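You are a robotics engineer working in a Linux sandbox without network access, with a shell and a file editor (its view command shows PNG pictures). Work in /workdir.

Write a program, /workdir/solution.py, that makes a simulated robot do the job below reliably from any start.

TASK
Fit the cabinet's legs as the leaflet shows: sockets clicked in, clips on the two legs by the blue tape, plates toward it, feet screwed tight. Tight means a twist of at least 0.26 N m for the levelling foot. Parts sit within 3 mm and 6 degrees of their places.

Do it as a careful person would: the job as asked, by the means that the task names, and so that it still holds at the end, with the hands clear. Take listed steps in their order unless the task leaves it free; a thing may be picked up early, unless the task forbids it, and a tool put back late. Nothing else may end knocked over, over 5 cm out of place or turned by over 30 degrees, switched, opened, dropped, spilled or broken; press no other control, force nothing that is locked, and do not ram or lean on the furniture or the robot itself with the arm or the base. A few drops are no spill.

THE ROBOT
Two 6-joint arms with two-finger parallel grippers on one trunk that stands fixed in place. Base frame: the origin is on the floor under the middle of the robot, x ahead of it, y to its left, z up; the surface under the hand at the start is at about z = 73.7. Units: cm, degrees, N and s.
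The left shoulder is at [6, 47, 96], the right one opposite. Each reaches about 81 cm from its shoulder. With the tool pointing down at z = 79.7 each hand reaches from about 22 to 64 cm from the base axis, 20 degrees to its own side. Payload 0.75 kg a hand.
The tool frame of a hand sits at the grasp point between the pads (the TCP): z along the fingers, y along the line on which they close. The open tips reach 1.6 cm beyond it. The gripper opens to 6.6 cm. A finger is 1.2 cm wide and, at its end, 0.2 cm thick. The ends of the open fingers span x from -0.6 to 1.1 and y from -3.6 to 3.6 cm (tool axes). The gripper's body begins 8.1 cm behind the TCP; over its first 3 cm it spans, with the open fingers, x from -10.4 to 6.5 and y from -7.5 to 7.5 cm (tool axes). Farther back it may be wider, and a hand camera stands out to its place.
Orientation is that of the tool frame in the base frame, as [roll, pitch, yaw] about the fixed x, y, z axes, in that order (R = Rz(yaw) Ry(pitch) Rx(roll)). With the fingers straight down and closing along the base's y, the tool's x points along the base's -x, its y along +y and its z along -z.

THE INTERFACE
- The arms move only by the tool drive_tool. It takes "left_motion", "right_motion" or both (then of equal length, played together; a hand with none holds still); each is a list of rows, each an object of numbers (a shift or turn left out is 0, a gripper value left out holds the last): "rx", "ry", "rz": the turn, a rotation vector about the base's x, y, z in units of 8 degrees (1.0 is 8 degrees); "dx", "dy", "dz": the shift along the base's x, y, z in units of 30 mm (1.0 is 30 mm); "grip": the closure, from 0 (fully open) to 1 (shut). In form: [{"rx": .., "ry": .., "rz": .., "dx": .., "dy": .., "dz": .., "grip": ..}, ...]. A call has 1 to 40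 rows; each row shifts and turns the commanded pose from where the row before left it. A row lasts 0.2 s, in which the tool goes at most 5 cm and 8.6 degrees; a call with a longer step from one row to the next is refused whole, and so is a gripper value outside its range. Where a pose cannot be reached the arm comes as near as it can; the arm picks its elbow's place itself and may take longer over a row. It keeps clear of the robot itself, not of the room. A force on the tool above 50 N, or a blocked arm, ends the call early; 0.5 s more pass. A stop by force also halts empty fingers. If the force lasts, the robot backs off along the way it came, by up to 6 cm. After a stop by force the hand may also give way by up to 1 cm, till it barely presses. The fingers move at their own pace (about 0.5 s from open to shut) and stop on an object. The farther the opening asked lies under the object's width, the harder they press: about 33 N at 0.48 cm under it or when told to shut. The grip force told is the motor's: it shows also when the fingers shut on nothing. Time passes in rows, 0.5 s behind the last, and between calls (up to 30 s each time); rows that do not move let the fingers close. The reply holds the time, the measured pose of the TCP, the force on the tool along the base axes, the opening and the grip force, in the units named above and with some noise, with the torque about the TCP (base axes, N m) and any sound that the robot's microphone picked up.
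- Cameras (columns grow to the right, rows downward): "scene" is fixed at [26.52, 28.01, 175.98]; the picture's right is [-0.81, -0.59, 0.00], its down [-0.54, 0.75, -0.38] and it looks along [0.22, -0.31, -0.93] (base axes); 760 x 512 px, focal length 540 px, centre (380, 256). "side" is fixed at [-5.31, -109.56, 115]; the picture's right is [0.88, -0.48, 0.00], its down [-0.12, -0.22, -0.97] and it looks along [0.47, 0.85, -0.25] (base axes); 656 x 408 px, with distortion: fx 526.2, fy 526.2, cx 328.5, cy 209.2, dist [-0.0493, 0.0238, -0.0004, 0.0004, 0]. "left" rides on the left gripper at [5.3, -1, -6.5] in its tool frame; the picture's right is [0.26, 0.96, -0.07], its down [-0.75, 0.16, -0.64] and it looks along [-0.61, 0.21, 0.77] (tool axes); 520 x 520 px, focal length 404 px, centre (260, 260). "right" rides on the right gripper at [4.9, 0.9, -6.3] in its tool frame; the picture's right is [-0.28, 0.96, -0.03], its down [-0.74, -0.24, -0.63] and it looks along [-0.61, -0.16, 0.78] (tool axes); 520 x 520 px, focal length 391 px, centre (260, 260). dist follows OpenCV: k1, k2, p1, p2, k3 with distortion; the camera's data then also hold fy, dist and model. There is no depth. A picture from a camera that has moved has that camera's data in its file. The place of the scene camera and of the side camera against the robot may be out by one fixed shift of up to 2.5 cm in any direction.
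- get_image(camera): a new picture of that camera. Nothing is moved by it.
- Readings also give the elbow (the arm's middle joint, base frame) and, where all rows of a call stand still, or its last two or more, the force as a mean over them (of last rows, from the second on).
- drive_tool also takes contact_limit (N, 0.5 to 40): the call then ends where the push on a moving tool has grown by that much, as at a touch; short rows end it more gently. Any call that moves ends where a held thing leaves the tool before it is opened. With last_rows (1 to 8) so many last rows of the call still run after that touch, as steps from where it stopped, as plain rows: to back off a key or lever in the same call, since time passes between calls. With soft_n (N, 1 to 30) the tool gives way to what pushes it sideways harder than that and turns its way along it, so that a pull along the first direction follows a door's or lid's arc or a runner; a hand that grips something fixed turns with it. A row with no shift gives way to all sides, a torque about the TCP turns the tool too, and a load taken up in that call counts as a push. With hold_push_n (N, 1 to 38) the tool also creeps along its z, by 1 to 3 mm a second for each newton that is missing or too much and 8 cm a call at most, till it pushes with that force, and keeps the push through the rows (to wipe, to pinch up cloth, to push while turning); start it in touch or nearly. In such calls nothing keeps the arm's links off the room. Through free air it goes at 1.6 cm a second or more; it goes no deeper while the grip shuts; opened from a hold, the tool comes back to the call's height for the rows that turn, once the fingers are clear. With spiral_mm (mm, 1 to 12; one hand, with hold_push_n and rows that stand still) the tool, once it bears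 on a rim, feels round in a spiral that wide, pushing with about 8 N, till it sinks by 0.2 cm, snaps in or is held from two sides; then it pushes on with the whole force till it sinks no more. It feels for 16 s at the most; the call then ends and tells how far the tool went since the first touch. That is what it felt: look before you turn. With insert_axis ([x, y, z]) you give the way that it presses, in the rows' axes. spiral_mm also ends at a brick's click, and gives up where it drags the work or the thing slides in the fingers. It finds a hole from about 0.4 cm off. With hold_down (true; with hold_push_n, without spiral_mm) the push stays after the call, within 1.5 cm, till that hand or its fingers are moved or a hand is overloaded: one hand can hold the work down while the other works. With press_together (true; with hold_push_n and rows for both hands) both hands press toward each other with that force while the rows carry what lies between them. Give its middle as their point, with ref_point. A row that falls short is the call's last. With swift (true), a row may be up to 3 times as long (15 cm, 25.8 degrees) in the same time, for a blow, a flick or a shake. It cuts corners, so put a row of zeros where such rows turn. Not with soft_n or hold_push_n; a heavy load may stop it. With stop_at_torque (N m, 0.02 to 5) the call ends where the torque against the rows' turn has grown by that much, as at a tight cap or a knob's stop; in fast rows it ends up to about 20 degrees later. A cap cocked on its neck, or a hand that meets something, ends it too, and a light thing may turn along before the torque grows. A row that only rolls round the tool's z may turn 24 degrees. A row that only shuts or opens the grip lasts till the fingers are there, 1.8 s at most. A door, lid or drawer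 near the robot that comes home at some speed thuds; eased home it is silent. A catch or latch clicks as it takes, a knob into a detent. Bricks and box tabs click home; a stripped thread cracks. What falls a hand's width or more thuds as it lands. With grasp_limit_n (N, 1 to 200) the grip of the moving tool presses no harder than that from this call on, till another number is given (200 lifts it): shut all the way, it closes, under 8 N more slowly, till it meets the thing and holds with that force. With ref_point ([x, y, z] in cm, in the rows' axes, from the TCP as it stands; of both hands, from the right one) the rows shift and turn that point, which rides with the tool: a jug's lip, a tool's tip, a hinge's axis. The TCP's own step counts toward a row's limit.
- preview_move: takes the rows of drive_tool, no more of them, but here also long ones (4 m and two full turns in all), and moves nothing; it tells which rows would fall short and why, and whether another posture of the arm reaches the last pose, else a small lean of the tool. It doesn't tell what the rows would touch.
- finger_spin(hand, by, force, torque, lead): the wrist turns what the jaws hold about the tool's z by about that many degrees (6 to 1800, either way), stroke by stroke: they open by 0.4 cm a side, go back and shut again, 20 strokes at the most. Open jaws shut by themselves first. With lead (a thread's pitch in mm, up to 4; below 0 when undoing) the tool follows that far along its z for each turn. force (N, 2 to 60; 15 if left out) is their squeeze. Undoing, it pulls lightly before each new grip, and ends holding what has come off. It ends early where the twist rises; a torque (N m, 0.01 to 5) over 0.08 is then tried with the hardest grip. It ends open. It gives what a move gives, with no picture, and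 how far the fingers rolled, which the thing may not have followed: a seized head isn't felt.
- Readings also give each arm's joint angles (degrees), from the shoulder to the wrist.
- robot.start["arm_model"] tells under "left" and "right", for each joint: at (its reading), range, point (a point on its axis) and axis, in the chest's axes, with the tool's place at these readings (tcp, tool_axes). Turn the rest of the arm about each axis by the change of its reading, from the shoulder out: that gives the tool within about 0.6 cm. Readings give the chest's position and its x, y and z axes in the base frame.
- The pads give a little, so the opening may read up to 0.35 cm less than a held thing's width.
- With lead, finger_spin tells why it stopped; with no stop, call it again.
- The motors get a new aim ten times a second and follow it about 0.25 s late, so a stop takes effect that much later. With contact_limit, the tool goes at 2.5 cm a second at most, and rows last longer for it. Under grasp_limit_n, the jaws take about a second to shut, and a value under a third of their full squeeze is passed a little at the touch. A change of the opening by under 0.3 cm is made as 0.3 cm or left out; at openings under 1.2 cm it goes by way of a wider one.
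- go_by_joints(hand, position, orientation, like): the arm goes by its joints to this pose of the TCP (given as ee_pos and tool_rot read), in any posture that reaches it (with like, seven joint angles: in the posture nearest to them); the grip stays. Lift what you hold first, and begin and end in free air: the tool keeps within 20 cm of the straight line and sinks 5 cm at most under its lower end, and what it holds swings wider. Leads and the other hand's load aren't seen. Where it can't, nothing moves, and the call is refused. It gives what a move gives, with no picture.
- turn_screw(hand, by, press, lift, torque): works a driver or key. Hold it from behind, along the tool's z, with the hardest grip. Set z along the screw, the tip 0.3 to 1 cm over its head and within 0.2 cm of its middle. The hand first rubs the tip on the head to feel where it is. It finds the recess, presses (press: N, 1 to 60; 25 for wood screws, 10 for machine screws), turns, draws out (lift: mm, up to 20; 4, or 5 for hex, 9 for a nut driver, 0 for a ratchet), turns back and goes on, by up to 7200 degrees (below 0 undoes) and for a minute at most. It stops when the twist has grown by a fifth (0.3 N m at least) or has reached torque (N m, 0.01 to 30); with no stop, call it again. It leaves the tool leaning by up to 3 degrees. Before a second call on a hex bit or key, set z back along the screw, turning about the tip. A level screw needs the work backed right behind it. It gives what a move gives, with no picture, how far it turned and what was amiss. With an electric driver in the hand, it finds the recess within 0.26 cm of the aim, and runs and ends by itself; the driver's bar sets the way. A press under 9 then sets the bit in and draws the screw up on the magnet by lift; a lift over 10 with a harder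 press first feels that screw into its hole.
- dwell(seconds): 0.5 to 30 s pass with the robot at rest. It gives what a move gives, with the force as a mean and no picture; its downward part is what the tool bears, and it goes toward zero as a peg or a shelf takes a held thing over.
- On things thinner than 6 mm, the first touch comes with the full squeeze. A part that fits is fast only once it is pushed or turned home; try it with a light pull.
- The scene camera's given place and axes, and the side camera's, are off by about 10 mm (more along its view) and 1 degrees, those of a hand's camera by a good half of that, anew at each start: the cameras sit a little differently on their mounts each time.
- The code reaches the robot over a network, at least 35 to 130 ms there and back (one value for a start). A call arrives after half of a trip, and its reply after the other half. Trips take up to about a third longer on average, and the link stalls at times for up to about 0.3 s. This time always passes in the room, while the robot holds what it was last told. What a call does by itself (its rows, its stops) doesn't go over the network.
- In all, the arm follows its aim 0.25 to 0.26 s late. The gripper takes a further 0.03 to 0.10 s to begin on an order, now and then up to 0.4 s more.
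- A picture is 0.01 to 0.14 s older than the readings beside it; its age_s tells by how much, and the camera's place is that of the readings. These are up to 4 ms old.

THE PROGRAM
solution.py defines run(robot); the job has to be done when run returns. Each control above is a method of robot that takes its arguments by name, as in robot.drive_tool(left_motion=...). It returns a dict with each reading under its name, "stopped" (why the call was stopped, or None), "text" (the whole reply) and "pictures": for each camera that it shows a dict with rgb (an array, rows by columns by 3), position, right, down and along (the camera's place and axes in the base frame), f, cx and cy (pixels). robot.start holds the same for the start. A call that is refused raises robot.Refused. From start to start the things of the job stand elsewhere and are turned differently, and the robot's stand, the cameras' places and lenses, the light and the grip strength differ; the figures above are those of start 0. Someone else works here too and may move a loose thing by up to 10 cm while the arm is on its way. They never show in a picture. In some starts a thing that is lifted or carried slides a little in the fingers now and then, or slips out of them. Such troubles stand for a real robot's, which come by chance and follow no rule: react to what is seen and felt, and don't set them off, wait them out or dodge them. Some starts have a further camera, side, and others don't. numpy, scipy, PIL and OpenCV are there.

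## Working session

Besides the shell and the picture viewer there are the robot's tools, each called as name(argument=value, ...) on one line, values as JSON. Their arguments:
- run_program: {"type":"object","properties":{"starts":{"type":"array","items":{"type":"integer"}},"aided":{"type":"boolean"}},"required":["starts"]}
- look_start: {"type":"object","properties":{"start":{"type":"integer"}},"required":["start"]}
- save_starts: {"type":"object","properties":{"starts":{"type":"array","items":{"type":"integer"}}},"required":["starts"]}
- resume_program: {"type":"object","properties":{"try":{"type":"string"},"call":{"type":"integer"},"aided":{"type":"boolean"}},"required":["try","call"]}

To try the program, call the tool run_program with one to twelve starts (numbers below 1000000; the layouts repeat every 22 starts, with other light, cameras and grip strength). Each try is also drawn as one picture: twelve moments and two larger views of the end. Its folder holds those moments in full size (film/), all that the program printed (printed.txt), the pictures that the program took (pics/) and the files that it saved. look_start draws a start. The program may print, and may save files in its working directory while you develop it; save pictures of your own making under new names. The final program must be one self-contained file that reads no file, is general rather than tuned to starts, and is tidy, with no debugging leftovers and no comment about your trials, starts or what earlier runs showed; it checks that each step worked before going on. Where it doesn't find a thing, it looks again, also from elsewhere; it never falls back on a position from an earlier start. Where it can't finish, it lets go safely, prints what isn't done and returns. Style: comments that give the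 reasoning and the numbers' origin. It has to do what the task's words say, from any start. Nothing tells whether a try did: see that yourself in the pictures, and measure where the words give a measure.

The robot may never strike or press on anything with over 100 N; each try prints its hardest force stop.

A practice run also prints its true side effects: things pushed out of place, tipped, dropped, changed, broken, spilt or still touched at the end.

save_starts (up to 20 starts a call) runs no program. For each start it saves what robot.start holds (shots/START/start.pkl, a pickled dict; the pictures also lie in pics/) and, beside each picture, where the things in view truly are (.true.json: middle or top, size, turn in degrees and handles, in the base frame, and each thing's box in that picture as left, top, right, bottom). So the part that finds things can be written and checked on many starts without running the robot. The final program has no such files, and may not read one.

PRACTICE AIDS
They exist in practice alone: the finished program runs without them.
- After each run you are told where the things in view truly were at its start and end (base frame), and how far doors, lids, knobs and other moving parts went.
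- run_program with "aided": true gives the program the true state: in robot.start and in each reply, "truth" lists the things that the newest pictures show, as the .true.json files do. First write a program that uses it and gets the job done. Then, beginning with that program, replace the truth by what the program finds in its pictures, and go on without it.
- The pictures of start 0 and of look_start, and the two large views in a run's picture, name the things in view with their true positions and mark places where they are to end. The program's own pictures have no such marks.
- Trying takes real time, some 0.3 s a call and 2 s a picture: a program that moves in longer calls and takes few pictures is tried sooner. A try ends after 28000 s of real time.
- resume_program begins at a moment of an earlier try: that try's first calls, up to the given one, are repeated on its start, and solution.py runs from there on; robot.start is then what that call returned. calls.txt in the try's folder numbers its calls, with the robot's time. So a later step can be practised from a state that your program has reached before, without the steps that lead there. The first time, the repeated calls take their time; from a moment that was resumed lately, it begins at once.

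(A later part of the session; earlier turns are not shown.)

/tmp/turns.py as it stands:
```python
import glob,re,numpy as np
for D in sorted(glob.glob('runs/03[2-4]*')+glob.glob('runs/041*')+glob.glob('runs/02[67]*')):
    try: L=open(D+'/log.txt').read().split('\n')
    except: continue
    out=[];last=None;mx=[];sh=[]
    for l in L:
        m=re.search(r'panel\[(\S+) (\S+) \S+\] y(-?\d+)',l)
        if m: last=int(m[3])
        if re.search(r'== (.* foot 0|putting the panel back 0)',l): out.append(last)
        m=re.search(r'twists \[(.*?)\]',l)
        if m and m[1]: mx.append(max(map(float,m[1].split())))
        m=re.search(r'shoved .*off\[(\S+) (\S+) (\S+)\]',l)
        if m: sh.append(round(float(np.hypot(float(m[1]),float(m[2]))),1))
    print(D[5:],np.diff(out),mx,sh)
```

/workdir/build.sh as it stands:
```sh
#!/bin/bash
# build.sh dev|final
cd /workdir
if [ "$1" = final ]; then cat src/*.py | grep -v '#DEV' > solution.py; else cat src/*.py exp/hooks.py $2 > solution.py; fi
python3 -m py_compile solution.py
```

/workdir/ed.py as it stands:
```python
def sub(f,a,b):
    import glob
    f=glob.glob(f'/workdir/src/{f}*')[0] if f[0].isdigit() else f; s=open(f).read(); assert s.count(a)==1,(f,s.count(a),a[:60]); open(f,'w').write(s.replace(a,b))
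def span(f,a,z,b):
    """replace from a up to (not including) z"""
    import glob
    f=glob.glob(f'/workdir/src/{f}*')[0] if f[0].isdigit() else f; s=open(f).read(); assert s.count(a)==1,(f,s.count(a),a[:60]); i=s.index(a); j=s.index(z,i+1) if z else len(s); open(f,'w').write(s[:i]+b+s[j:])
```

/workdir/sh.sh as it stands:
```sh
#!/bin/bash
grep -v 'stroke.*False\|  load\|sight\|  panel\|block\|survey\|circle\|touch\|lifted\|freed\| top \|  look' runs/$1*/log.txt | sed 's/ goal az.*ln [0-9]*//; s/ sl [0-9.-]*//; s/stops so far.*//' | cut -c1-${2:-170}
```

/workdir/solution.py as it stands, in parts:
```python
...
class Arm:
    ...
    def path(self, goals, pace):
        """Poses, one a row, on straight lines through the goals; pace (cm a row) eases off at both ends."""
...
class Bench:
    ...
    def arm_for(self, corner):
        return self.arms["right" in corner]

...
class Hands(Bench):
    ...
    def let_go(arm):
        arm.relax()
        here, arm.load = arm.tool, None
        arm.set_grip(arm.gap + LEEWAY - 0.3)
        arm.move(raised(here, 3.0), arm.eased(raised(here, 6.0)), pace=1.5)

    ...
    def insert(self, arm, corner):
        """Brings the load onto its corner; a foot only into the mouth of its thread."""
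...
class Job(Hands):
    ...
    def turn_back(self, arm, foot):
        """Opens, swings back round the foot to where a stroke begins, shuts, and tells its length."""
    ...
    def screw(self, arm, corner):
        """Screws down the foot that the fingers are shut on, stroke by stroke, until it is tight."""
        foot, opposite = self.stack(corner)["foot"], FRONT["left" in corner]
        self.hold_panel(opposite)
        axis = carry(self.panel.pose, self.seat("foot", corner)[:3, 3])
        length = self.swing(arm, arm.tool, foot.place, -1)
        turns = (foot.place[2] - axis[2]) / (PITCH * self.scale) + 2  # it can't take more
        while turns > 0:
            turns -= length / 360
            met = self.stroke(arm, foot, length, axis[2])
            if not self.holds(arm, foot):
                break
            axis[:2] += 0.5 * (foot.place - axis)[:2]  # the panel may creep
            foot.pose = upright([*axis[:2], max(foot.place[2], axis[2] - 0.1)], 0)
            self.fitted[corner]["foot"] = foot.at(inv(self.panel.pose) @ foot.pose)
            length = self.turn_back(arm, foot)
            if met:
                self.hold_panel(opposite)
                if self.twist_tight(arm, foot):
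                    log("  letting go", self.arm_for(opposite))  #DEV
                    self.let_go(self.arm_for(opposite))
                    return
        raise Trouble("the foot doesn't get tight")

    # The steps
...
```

```bash
cd /workdir; sed -i "s#glob.glob('runs/03\[2-4\]\*')+glob.glob('runs/041\*')+glob.glob('runs/02\[67\]\*')#glob.glob('runs/'+__import__('sys').argv[1]+'*')#" /tmp/turns.py; python3 /tmp/turns.py 046; tail -qn1 runs/046*/log.txt | awk '{printf "%s ", $5}'; echo; grep -h holding runs/046*/log.txt | sed 's/.*Fz \([-0-9]*\).*/\1/' | sort -n | uniq -c | tr '\n' ';'; echo; grep -B14 -A14 "didn't follow" runs/046_start472/log.txt | sed 's/ goal az.*ln [0-9]*//; s/stops so far.*//' | cut -c1-170
```

```text
046_start462 [-1  0  1  0] [0.62, 0.71, 0.62, 0.76] [0.4, 0.2, 0.2, 0.2, 0.2]
046_start463 [-1  0  1  0] [0.68, 0.63, 0.76, 0.73] [1.1, 0.8, 0.8, 0.7, 0.8]
046_start464 [0 0 0 0] [0.7, 0.68, 0.69, 0.62] [0.2, 0.0, 0.1, 0.1, 0.2]
046_start465 [0 0 0 0] [0.66, 0.71, 0.67, 0.7] [0.7, 0.3, 0.2, 0.1]
046_start466 [0 0 0 0] [0.65, 0.67, 0.64, 0.69] [0.3, 0.1, 0.1, 0.2, 0.3]
046_start467 [0 0 0 0] [0.69, 0.62, 0.7, 0.63] [0.1, 0.1, 0.1, 0.2]
046_start468 [0 0 0 0] [0.63, 0.69, 0.19, 0.81, 0.71] [0.6, 0.5, 0.3]
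046_start469 [0 0 0 0] [0.72, 0.78, 0.77, 0.76] [0.2, 0.1, 0.1, 0.1, 0.2, 0.1]
046_start470 [0 0 0 0] [0.73, 0.64, 0.79, 0.66] [0.3, 0.1, 0.1, 0.1, 0.0]
046_start471 [0 0 0 0] [0.84, 0.67, 0.63, 0.84] [0.9, 0.3, 0.4]
046_start472 [0 0 1 0] [0.19, 0.67, 0.63, 0.24, 0.63, 0.62, 0.64] [0.5, 0.4, 0.4, 0.4]
046_start473 [ 0  0 -1  0] [0.63, 0.65, 0.64, 0.67] [0.6, 0.4, 0.3, 0.4, 0.3]
3516.36 3590.06 3252.40 3282.45 3237.09 3529.15 4069.91 3521.22 3631.97 3122.53 3462.76 3047.50 
      1 8;      8 12;     13 13;     23 14;     22 15;     20 16;      6 17;      5 18;      3 19;
1258 #75 c764   circle 0.00 l[50.59 15.77 89.03] az -34 ln 1 sl 2.9 Fz 2 Tz -0.02 gap 4.85 off[-0.20 0.08 -0.47]
1265 #75 c768   round r[29.12 -10.64 87.87] az 60 ln 0 sl 14.5 Fz 3 Tz 0.07 gap 6.53 off[0.02 -0.05 0.00]
1268 #75 c771   holding r[29.11 -10.64 87.83] az 60 ln 0 sl 14.6 Fz 15 Tz -0.01 gap 4.85
1274 #75 c772   stroke 160.03 [50.82 15.68 1.20] l[50.88 15.67 88.89] az 166 ln 2 sl 3.6 Fz 3 Tz 0.16 gap 4.85 False
1300 #75 c781   stroke 317.32 [50.76 15.68 0.90] l[50.58 15.77 88.39] az 164 ln 1 sl 3.5 Fz 1 Tz 0.17 gap 4.85 False
1325 #75 c790   stroke 317.64 [50.70 15.66 0.60] l[50.55 15.68 88.07] az 164 ln 0 sl 3.3 Fz -0 Tz 0.20 gap 4.85 False
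1350 #75 c798   stroke 317.60 [50.75 15.66 0.31] l[50.72 15.58 87.89] az 163 ln 0 sl 3.4 Fz 0 Tz 0.15 gap 4.82 False
1363 #75 c806   stroke 6.10 [50.73 15.71 0.25] l[50.67 15.87 87.72] az 115 ln 0 sl 3.4 Fz 0 Tz -0.20 gap 4.82 True
1372 #75 c815   holding r[29.13 -10.67 87.80] az 60 ln 0 sl 14.6 Fz 15 Tz -0.04 gap 4.82
1401 #75 c851   twists [0.17 0.16 0.18 0.20 0.14 0.15 0.17 0.19 0.17 0.18 0.16 0.17 0.19 0.17 0.18 0.19 0.18 0.20 0.18 0.16 0.18 0.19 0.18 0.14 0.18 0.21 0.19 0.15 0.19 0
1428 #75 c857   stroke 298.67 [50.66 15.70 -0.02] l[50.61 15.72 87.42] az 151 ln 0 sl 3.5 Fz 10 Tz 0.46 gap 4.85 True
1441 #75 c866   holding r[29.16 -10.71 87.79] az 60 ln 0 sl 14.6 Fz 15 Tz 0.03 gap 4.82
1464 #75 c893   twists [-0.33 -0.01 0.11 0.12 0.10 0.15 0.16 0.15 0.21 0.31 0.31 0.38 0.39 0.39 0.40 0.40 0.44 0.47 0.46 0.50 0.46 0.50 0.54 0.59 0.54 0.58 0.63] l[50.61 
1466 #75 c894   letting go r[29.15 -10.72 87.78] az 60 ln 0 sl 14.6 Fz 15 Tz 0.05 gap 4.82
1477 #75 c902 PRINT back left foot: the left arm didn't follow
1477 #75 c902 == back left foot 1
1490 #76 c911   block socket block 0.96 0.00
1490 #76 c911   block leg block 0.96 1.00
1490 #76 c911 survey 29.59 -6.00 panel[40.00 2.50 75.11] y-95 t0.0 socket block[66.54 35.43 75.06] y68 t0.1 leg block[47.75 -34.87 75.61] y96 t0.1 foot[43.83 -39.48 75.61
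1495 #77 c913   panel sup 1.00/34 sup 1.00/44 [-0.04 -0.02 -0.02 -0.05 -0.08 -0.03] panel[39.98 2.54 75.09] y-95 t0.1
1495 #77 c913   seat sup 0.96/159 [0.03 -0.04 0.05 0.49 0.26 0.31] foot[50.69 15.73 85.81] y-95 t0.5
1500 #77 c916   round l[50.66 15.64 87.94] az -30 ln 0 sl 3.4 Fz 4 Tz -0.01 gap 6.53 off[-0.01 -0.07 0.03]
1520 #77 c930   round r[29.19 -10.55 87.78] az 60 ln 0 sl 14.3 Fz 1 Tz 0.03 gap 6.53 off[-0.03 -0.02 -0.09]
1524 #77 c933   holding r[29.20 -10.54 87.74] az 60 ln 0 sl 14.4 Fz 16 Tz -0.04 gap 4.82
1525 #77 c934   stroke 6.20 [50.66 15.87 -0.01] l[50.72 15.75 87.87] az -36 ln 0 sl 3.3 Fz 0 Tz -0.12 gap 4.82 True
1536 #77 c943   holding r[29.21 -10.54 87.73] az 60 ln 0 sl 14.4 Fz 19 Tz 0.02 gap 4.82
1545 #77 c954   twists [0.24 0.32 0.43 0.50 0.51 0.51 0.53 0.56 0.57 0.60 0.62] l[50.69 16.03 87.77] az 111 ln 0 sl 3.5 Fz -0 Tz 0.62 gap 4.82 off[0.02 0.08 -0.14]
1546 #77 c955   letting go r[29.19 -10.55 87.72] az 60 ln 0 sl 14.4 Fz 18 Tz -0.02 gap 4.82
1562 #78 c964   panel sup 1.00/33 sup 1.00/41 [0.12 0.04 -0.01 -0.03 -0.06 0.00] panel[39.98 2.54 75.10] y-95 t0.1
```

```bash
cd /workdir && grep -v '  block \|survey\|press\|circle\|cal ' runs/046_start468/log.txt | awk '/drawing the panel near 0/,/back right leg 0/' | sed 's/ goal az.*ln [0-9]*//; s/stops so far.*//' | cut -c1-170
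```

```text
 233 #30 c141 == drawing the panel near 0
 238 #31 c143 slide [50.61 7.30 75.51 0.00 0.00 -89.25] [43.87 5.36 75.51 -0.00 -0.00 -100.27] 58.17
 245 #32 c145   panel sup 1.00/123 sup 0.96/163 [-0.03 -0.03 0.08 -0.03 -0.24 -0.16] panel[50.58 7.33 75.59] y-89 t0.2
 253 #32 c153   round l[41.65 20.45 78.02] az -10 ln 0 sl 14.7 Fz -0 Tz -0.02 gap 6.10 off[-0.05 0.09 0.03]
 259 #33 c157   panel sup 1.00/149 sup 0.99/153 [0.03 -0.03 -0.01 -0.04 0.16 0.23] panel[50.55 7.30 75.50] y-89 t0.2
 264 #33 c162   round r[41.94 -5.94 77.90] az 10 ln 0 sl 4.4 Fz -2 Tz -0.01 gap 6.10 off[-0.05 0.00 -0.09]
 271 #33 c165   slid [-0.18 0.39 0.00 0.00 0.00 0.32] l[37.95 20.02 78.01] az -21 ln 1 sl 17.6 Fz -0 Tz 0.14 gap 3.88 r[33.39 -5.99 77.94] az -1 ln 1 sl 9.9 Fz 0 Tz 0.20 
 281 #33 c173 == back left socket 0
 287 #34 c176   sight sup 0.99/172 0.93 0
 287 #34 c176   look 12.50 [0.02 0.05 0.03] socket[62.74 48.76 75.52] y68 t0.4
 292 #34 c180   round l[62.73 48.76 77.93] az -30 ln 4 sl 3.8 Fz 3 Tz 0.07 gap 6.08 off[0.05 -0.03 -0.10]
 296 #34 c183   lifted socket True l[62.80 48.74 80.66] az -30 ln 4 sl 3.7 Fz -4 Tz -0.06 gap 3.90 off[0.11 0.00 0.15]
 300 #34 c184   freed socket l[62.73 48.87 80.57] az -30 ln 4 sl 3.6 Fz -4 Tz -0.10 gap 3.90 off[0.03 0.13 0.06]
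 305 #35 c186   load sup 0.95/131 [-0.05 -0.01 0.02 -0.28 0.02 -0.07] socket[53.39 11.92 79.29] y80 t0.7
 305 #35 c186   panel sup 1.00/21 [-0.09 -0.02 0.00 0.00 0.00 -0.12] panel[44.28 5.56 75.51] y-100 t0.0
 315 #35 c196   touch l[55.47 16.77 79.68] az -18 ln 4 sl 2.6 Fz 15 Tz -0.03 gap 3.88 off[0.28 -0.18 0.61]
 326 #36 c206   panel sup 1.00/40 [0.08 0.55 0.00 0.01 0.01 0.19] panel[44.33 5.50 75.51] y-100 t0.0
 326 #36 c206   seat sup 0.80/168 [0.03 -0.31 0.85 0.21 -5.31 179.31] socket[54.88 16.93 76.37] y80 t3.4
 333 #36 c212   round l[54.76 16.94 78.94] az -30 ln 4 sl 3.4 Fz -3 Tz -0.07 gap 6.10 off[0.02 -0.04 0.07]
 340 #37 c217   load sup 0.99/132 [0.05 -0.08 0.26 3.12 -10.92 0.70] socket[52.55 11.80 79.55] y80 t11.1
 340 #37 c217   panel sup 1.00/28 [0.00 0.01 0.01 0.03 0.03 0.05] panel[44.34 5.50 75.51] y-100 t0.0
 340 #37 c217 PRINT back left socket: the socket can't be brought there as it is held
 340 #37 c217 == back left socket 1
 364 #39 c228   load sup 0.99/131 [-0.00 0.00 -0.00 -0.21 -0.03 -0.18] socket[41.00 7.44 82.61] y65 t0.3
 364 #39 c228   panel sup 1.00/42 [-0.03 -0.05 0.00 0.01 -0.01 0.03] panel[44.32 5.55 75.51] y-100 t0.0
 371 #39 c234   down l[43.14 12.95 79.10] az -45 ln 10 sl 5.7 Fz 5 Tz -0.07 gap 3.97 off[0.03 -0.01 0.04]
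 377 #40 c239   sight sup 1.00/153 0.96 0
 377 #40 c239   look 12.50 [-0.06 0.06 0.04] socket[42.73 13.24 76.71] y65 t0.2
 383 #40 c244   round l[42.70 13.25 79.13] az -50 ln 4 sl 10.7 Fz -2 Tz 0.03 gap 6.08 off[0.01 -0.04 -0.09]
 387 #40 c247   lifted socket False l[42.64 13.36 81.67] az -50 ln 4 sl 10.5 Fz -5 Tz -0.07 gap 3.91 off[-0.08 0.13 0.03]
 389 #41 c249   load sup 0.99/134 [-0.01 -0.01 0.01 0.26 -0.15 -0.44] socket[50.46 10.38 85.14] y79 t0.3
 389 #41 c249   panel sup 1.00/41 [0.06 0.01 -0.00 -0.02 0.00 0.06] panel[44.32 5.48 75.51] y-100 t0.0
 399 #41 c259   touch l[55.26 16.80 79.12] az -34 ln 4 sl 2.7 Fz 1 Tz -0.05 gap 3.91 off[0.02 -0.09 0.02]
 410 #42 c269   panel sup 1.00/47 sup 0.96/149 [0.05 -0.00 0.04 -0.12 -0.14 -0.07] panel[44.34 5.52 75.55] y-100 t0.2
 410 #42 c269   seat sup 0.96/150 [-0.00 -0.03 0.07 0.57 -0.29 0.03] socket[55.19 16.94 75.57] y-100 t0.6
 410 #42 c269 == back right socket 0
 412 #43 c271   sight sup 0.99/175 0.94 0
 412 #43 c271   look 12.50 [-0.01 -0.00 0.05] socket[67.60 37.39 75.54] y69 t0.3
 415 #43 c273   round l[67.36 37.43 77.95] az -10 ln 16 sl 2.7 Fz 3 Tz -0.04 gap 6.10 off[0.01 -0.01 -0.16]
 420 #43 c276   lifted socket True l[67.76 37.34 80.84] az -10 ln 17 sl 2.6 Fz -4 Tz -0.05 gap 3.88 off[0.26 -0.07 0.42]
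 424 #43 c277   freed socket l[67.62 37.24 80.69] az -10 ln 17 sl 2.6 Fz -4 Tz -0.07 gap 3.88 off[0.12 -0.17 0.27]
 430 #44 c279   load sup 1.00/136 [0.07 -0.01 -0.02 0.07 -0.03 0.12] socket[41.80 8.12 86.04] y50 t0.4
 430 #44 c279   panel sup 0.00/1 sup 1.00/79 [-0.05 0.00 0.00 0.01 0.00 0.01] panel[44.36 5.57 75.51] y-100 t0.0
 436 #44 c284   down l[43.00 -1.69 79.14] az -29 ln 16 sl 3.1 Fz 3 Tz -0.01 gap 3.88 off[0.07 -0.13 0.06]
 449 #45 c290   sight sup 0.97/161 0.88 27
 449 #45 c290   look 12.50 [0.77 -1.19 0.01] socket[43.94 -2.98 76.69] y53 t27.1
 449 #45 c290   righting socket[43.94 -2.98 76.69] y53 t27.1 5.80 left
 458 #46 c293   sight sup 0.94/175 0.84 27 sup 0.94/175 0.84 27
 458 #46 c293   look 12.50 [-0.02 0.10 0.02] socket[43.92 -2.89 76.71] y52 t27.1
 465 #46 c298   round l[43.78 -2.76 77.63] az -37 ln 16 sl 2.0 Fz 3 Tz 0.08 gap 6.08 off[0.00 0.02 -0.15]
 470 #46 c301   lifted socket False l[43.85 -3.13 80.82] az -37 ln 16 sl 1.7 Fz -4 Tz 0.09 gap 5.07 off[0.10 -0.17 0.33]
 473 #47 c303   load sup 0.84/141 [-0.01 -0.01 0.25 0.26 -1.20 -0.06] socket[45.06 9.59 79.97] y80 t0.8
 473 #47 c303   panel sup 0.00/11 sup 1.00/34 [-0.06 0.08 -0.00 -0.00 -0.01 -0.07] panel[44.45 5.61 75.51] y-100 t0.0
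 479 #47 c307   down l[47.81 12.28 77.40] az -10 ln 42 sl 15.9 Fz 5 Tz -0.07 gap 5.07 off[-0.01 -0.09 0.09]
 483 #47 c310 PRINT back right socket: the right hand can't get at the socket
 483 #47 c310 == back right socket 1
 501 #49 c322   sight sup 1.00/151 0.96 0 sup 0.58/113 0.46 104
 501 #49 c322   look 12.50 [0.07 0.22 0.04] socket[48.44 12.27 76.72] y80 t0.2
 506 #49 c326   round l[48.40 12.29 79.13] az -40 ln 0 sl 4.3 Fz 3 Tz 0.03 gap 6.08 off[-0.04 0.01 -0.07]
 510 #49 c329   lifted socket False l[48.42 12.25 81.76] az -40 ln 0 sl 4.1 Fz -5 Tz 0.01 gap 3.90 off[-0.05 0.07 0.05]
 512 #50 c331   load sup 1.00/130 [-0.00 -0.01 0.00 0.08 -0.45 -0.05] socket[43.36 9.31 85.17] y80 t0.3
 512 #50 c331   panel sup 1.00/27 sup 1.00/39 [-0.07 0.01 0.00 -0.01 0.00 0.02] panel[44.38 5.58 75.51] y-100 t0.0
 518 #50 c335   down l[40.74 1.14 79.10] az -40 ln 1 sl 1.4 Fz 6 Tz -0.01 gap 3.90 off[0.10 -0.12 0.05]
 530 #51 c341   sight sup 0.98/151 0.90 0
 530 #51 c341   look 12.50 [0.18 -0.93 -0.02] socket[40.94 0.18 76.65] y80 t0.2
 537 #51 c347   round r[40.80 0.10 79.08] az 50 ln 8 sl 3.2 Fz -2 Tz -0.06 gap 6.10 off[-0.06 0.01 -0.12]
 541 #51 c350   lifted socket False r[40.63 -0.15 81.75] az 50 ln 7 sl 2.9 Fz -4 Tz -0.09 gap 3.90 off[-0.03 -0.10 0.16]
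 544 #52 c352   load sup 1.00/133 [-0.10 -0.02 0.01 -0.05 -0.21 0.15] socket[46.40 -5.63 85.12] y80 t0.4
 544 #52 c352   panel sup 1.00/81 [0.07 -0.07 -0.02 -0.08 0.07 0.06] panel[44.30 5.52 75.49] y-100 t0.1
 553 #52 c361   touch r[50.60 -8.99 78.87] az 50 ln 7 sl 2.9 Fz 4 Tz 0.05 gap 3.90 off[0.03 -0.01 -0.19]
 565 #53 c373   panel sup 1.00/55 sup 0.79/145 [-0.20 0.05 0.01 -0.08 -0.03 -0.08] panel[44.26 5.40 75.51] y-100 t0.1
 565 #53 c373   seat sup 1.00/145 [-0.02 0.01 0.14 -5.82 3.26 -179.79] socket[50.62 -9.00 75.65] y80 t4.2
 573 #53 c380   round r[50.47 -9.21 78.24] az 40 ln 8 sl 3.5 Fz 0 Tz 0.05 gap 6.10 off[0.02 -0.03 0.05]
 586 #54 c390   panel sup 1.00/55 sup 1.00/145 [-0.12 0.06 -0.02 -0.12 0.06 -0.33] panel[44.24 5.43 75.49] y-100 t0.1
 586 #54 c390   seat sup 1.00/145 [-0.01 0.00 -0.00 0.19 0.12 -0.09] socket[50.51 -9.02 75.46] y-100 t0.2
 586 #54 c390 == back right leg 0
```

```bash
cd /workdir && cat > /tmp/e.py <<'E'
import sys; sys.path.insert(0,'/workdir')
from ed import *
sub('80','''                    self.let_go(self.arm_for(opposite))
                    return
''','''                    self.let_go(self.arm_for(opposite))
                    return
                length = self.turn_back(arm, foot)  # or else the next stroke would end at the wrist's stop
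''')
E
python3 /tmp/e.py; ./build.sh final; awk 'length>120' solution.py; grep -n 'DEV\|log(' solution.py; python3 -m pyflakes solution.py 2>&1 | head; wc -l solution.py; sed -n 1,40p solution.py; awk '/def shove/,/# The steps/' solution.py | sed -n '20,200p'; cat verify.py
```

```text
956:    logs, hidden, lines = np.log(view.sharp + BLACK), view.mask([corners], 4), []
python3.13: No module named pyflakes
2291 solution.py
"""Fits four legs to a cabinet's floor panel in the leaflet's order: sockets, legs, clips, feet.

1. Both hands look at the panel from many sides; that finds the arms' errors and the size of the kit.
2. Each part is found in the scene picture and again from close by, and picked. If the other hand has
   to fit it, it is stood on the panel for that hand.
3. One picture of the held part and its hole aims it; the last millimetre is felt for.
4. Each step is checked: a socket by its click, a leg and a clip by a look, a foot by its twist.
5. The back corners are out of reach, so the panel is drawn near for the work and pushed back after it.
"""

import contextlib
import functools
import itertools

import cv2
import numpy as np
from scipy.optimize import least_squares
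from scipy.spatial.transform import Rotation

# ---------------------------------------------------------------------------
# Geometry. Poses are 4 x 4 matrices; lengths are in cm, angles in degrees.
# ---------------------------------------------------------------------------

UP = np.array([0.0, 0.0, 1.0])
DOWN = np.diag([-1.0, 1.0, -1.0])  # the tool's axes with the fingers straight down
norm = np.linalg.norm
inv = np.linalg.inv


def rot(vector):
    return cv2.Rodrigues(np.radians(np.asarray(vector, float)))[0]


def rotvec(matrix):
    return np.degrees(Rotation.from_matrix(matrix[:3, :3]).as_rotvec())


def rot_y(angle):
    return rot([0, angle, 0])

            return False
        self.travel(arm, raised(way(self.panel.pose, *leans)[0], 8.0), OPENING)
        poses = way(self.see_panel(self.view(arm)), *leans)
        arm.move(poses[0], pace=1.5)
        arm.settle(poses[0], 0.1, tries=3)
        # Faster than 0.5 cm a second the panel chatters, which turns the clips.
        line, forward = np.array(arm.path(poses[1:], 0.1)), self.panel.pose[:3, :3] @ ahead
        # It slides at 3 to 15 N, and the soft arm trails by up to 0.6 cm for each newton that it isn't led by.
        reached, force = 0, 3.0
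        while norm((line[-1] - line[reached])[:3, 3]) > 0.7 and force < 22:
            stage = line[reached:reached + 30]
            arm.play(arm.track(stage, force, forward))
            force += (stage[-1] - arm.tool)[:3, 3] @ forward / 0.6
            reached = norm((line - arm.tool)[:, :3, 3], axis=1).argmin()
        arm.relax()
        here = shifted(arm.tool, -forward)
        arm.move(here, raised(here, 3.0), pace=1.0)
        self.note_panel(self.panel.pose @ frame(ahead * length))
        return True

    # Screwing

    @staticmethod
    def swing(arm, pose, axis, sense):
        """How far the hand can carry on round a plumb axis from this pose. The wrist's stop is at 175 degrees."""
        angles = np.arange(0, 330, 4.0)
        twist = arm.wound(pose, axis) + sense * angles
        possible = np.isfinite(arm.strain(np.array([turned(pose, axis, sense * a) for a in angles]), 180))
        return angles[max(np.argmin(possible & (sense * twist < 160)) - 1, 0)]

    def best_stroke(self, arm, foot):
        """The grasp from which the longest stroke begins, and its length.

        Out of plumb reach, a leaning hand circles the foot."""
        best = None, 20
        for lean in (0, 10, 15, 20, 25, 30, 35):
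            middle = raised(grasps(foot, frame(axes=leaning(arm.outward(foot.place), lean))), -0.3)
            half = min(self.swing(arm, middle, foot.place, sense) for sense in (1, -1))
            half = half if lean == 0 else min(half, 60)
            if 2 * half > best[1] + 8:
                best = turned(middle, foot.place, half), 2 * half
        if best[0] is None:
            raise Trouble("the foot is out of reach")
        return best

    def stroke(self, arm, foot, length, seat_level):
        """One clockwise stroke with the foot in the fingers. It ends early, and tells so, where the twist rises."""
        start, lead, angles = arm.tool, PITCH * self.scale / 360, [3.0]
        while angles[-1] < length:
            # The stop comes 0.25 s late and the twist grows by 0.15 N m a degree, so the end is taken slowly.
            angles.append(angles[-1] + (7.5 if foot.place[2] - seat_level - angles[-1] * lead > 0.22 else 3.0))
        poses, met = [raised(turned(start, foot.place, -angle), -angle * lead) for angle in angles], False
        while poses and not met:
            near = foot.place[2] + (poses[:22][-1] - start)[2, 3] < seat_level + 0.22
            try:
                arm.play(arm.track(poses[:22], HOLD_DOWN if near else 3.0), stop_at_torque=0.2)
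                poses, met = poses[22:], arm.twist > 0.3  # a rise in a call's last moment doesn't stop it
            except Stopped:
                met = True
        foot.pose = shifted(foot.pose, carry(arm.tool @ inv(start), foot.place) - foot.place)
        return met

    def turn_back(self, arm, foot):
        """Opens, swings back round the foot to where a stroke begins, shuts, and tells its length."""
        if arm.command is None:
            arm.set_grip(OPENING)
            arm.jump(arm.tool)
        else:
            arm.relax()
            arm.set_grip(OPENING)
        here, (start, length) = arm.tool, self.best_stroke(arm, foot)
        back = arm.wound(start, foot.place) - arm.wound(here, foot.place)
        way = [turned(between(here, turned(start, foot.place, -back), min(3 * share, 1)), foot.place, back * share)
               for share in np.linspace(0, 1, int(abs(back) / 16) + 3)]
        arm.play(arm.track(way + [start]), swift=True)
        arm.settle(start, 0.08, tries=3)
        self.shut_on(arm, foot)
        return length

    def twist_tight(self, arm, foot):
        """Turns on by single degrees, and tells whether the foot got tight."""
        start, twists, tight = arm.tool, [], False
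        while not tight and len(twists) < 36 and self.holds(arm, foot):
            arm.play(arm.track([turned(start, foot.place, -len(twists) - 1)], HOLD_DOWN))
            twists.append(arm.twist)
            tight = twists[-1] >= TIGHT or np.sum(np.array(twists) >= BARELY_TIGHT) > 20  # the pads may slip
        # The twist has jammed the tenon in its socket; back in the middle of its play, the leg stands free.
        here = arm.tool
        arm.play(arm.track([turned(here, foot.place, angle) for angle in (1.5, 3.0, 4.0)], 6.0))
        return tight

    def hold_panel(self, corner):
        """Bears down on the leg at this corner, if it has one. By its own weight, the panel may turn with a foot."""
        arm, kind = self.arm_for(corner), "foot" if "foot" in self.fitted[corner] else "leg"
        arm.jump(arm.tool)  # a stop of the other arm takes back this one's command, too
        if (kind, corner) not in self.done:
            return
        part, (cost, grasp) = self.stack(corner)[kind], self.second_grasp(arm, kind, corner)
        if np.isfinite(cost) and not self.holds(arm, part):
            grasp = raised(grasp, 1.5 * (kind == "leg"))  # well clear of the clip
            self.fly(arm, raised(grasp, 6.0), OPENING)
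            self.take_hold(arm, part, grasp)
            arm.relax()
        if self.holds(arm, part):
            arm.push(arm.tool, HOLD_DOWN)

    def screw(self, arm, corner):
        """Screws down the foot that the fingers are shut on, stroke by stroke, until it is tight."""
        foot, opposite = self.stack(corner)["foot"], FRONT["left" in corner]
        self.hold_panel(opposite)
        axis = carry(self.panel.pose, self.seat("foot", corner)[:3, 3])
        length = self.swing(arm, arm.tool, foot.place, -1)
        turns = (foot.place[2] - axis[2]) / (PITCH * self.scale) + 2  # it can't take more
        while turns > 0:
            turns -= length / 360
            met = self.stroke(arm, foot, length, axis[2])
            if not self.holds(arm, foot):
                break
            axis[:2] += 0.5 * (foot.place - axis)[:2]  # the panel may creep
            foot.pose = upright([*axis[:2], max(foot.place[2], axis[2] - 0.1)], 0)
            self.fitted[corner]["foot"] = foot.at(inv(self.panel.pose) @ foot.pose)
            length = self.turn_back(arm, foot)
            if met:
                self.hold_panel(opposite)
                if self.twist_tight(arm, foot):
                    self.let_go(self.arm_for(opposite))
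                    return
                length = self.turn_back(arm, foot)  # or else the next stroke would end at the wrist's stop
        raise Trouble("the foot doesn't get tight")

    # The steps
"""panel offsets from the logs"""
import sys,re,glob,numpy as np
for D in sorted(glob.glob(f'/workdir/runs/{sys.argv[1]}_*')):
    L=open(D+'/log.txt').read()
    P=[(np.array([float(x) for x in m[0].split()]),float(m[1])) for m in re.findall(r'survey \S+ \S+ panel\[(.*?)\] y(\S+)',L)]
    s=int(D.split('start')[1])
    print(s,s%22,'off %.1f turn %.0f'%(np.linalg.norm(P[-1][0]-P[0][0]),P[-1][1]-P[0][1]), re.findall(r'shove (\d+ [\d.]+)',L), re.findall(r'slide .* ([\d.]+)\n',L))
```

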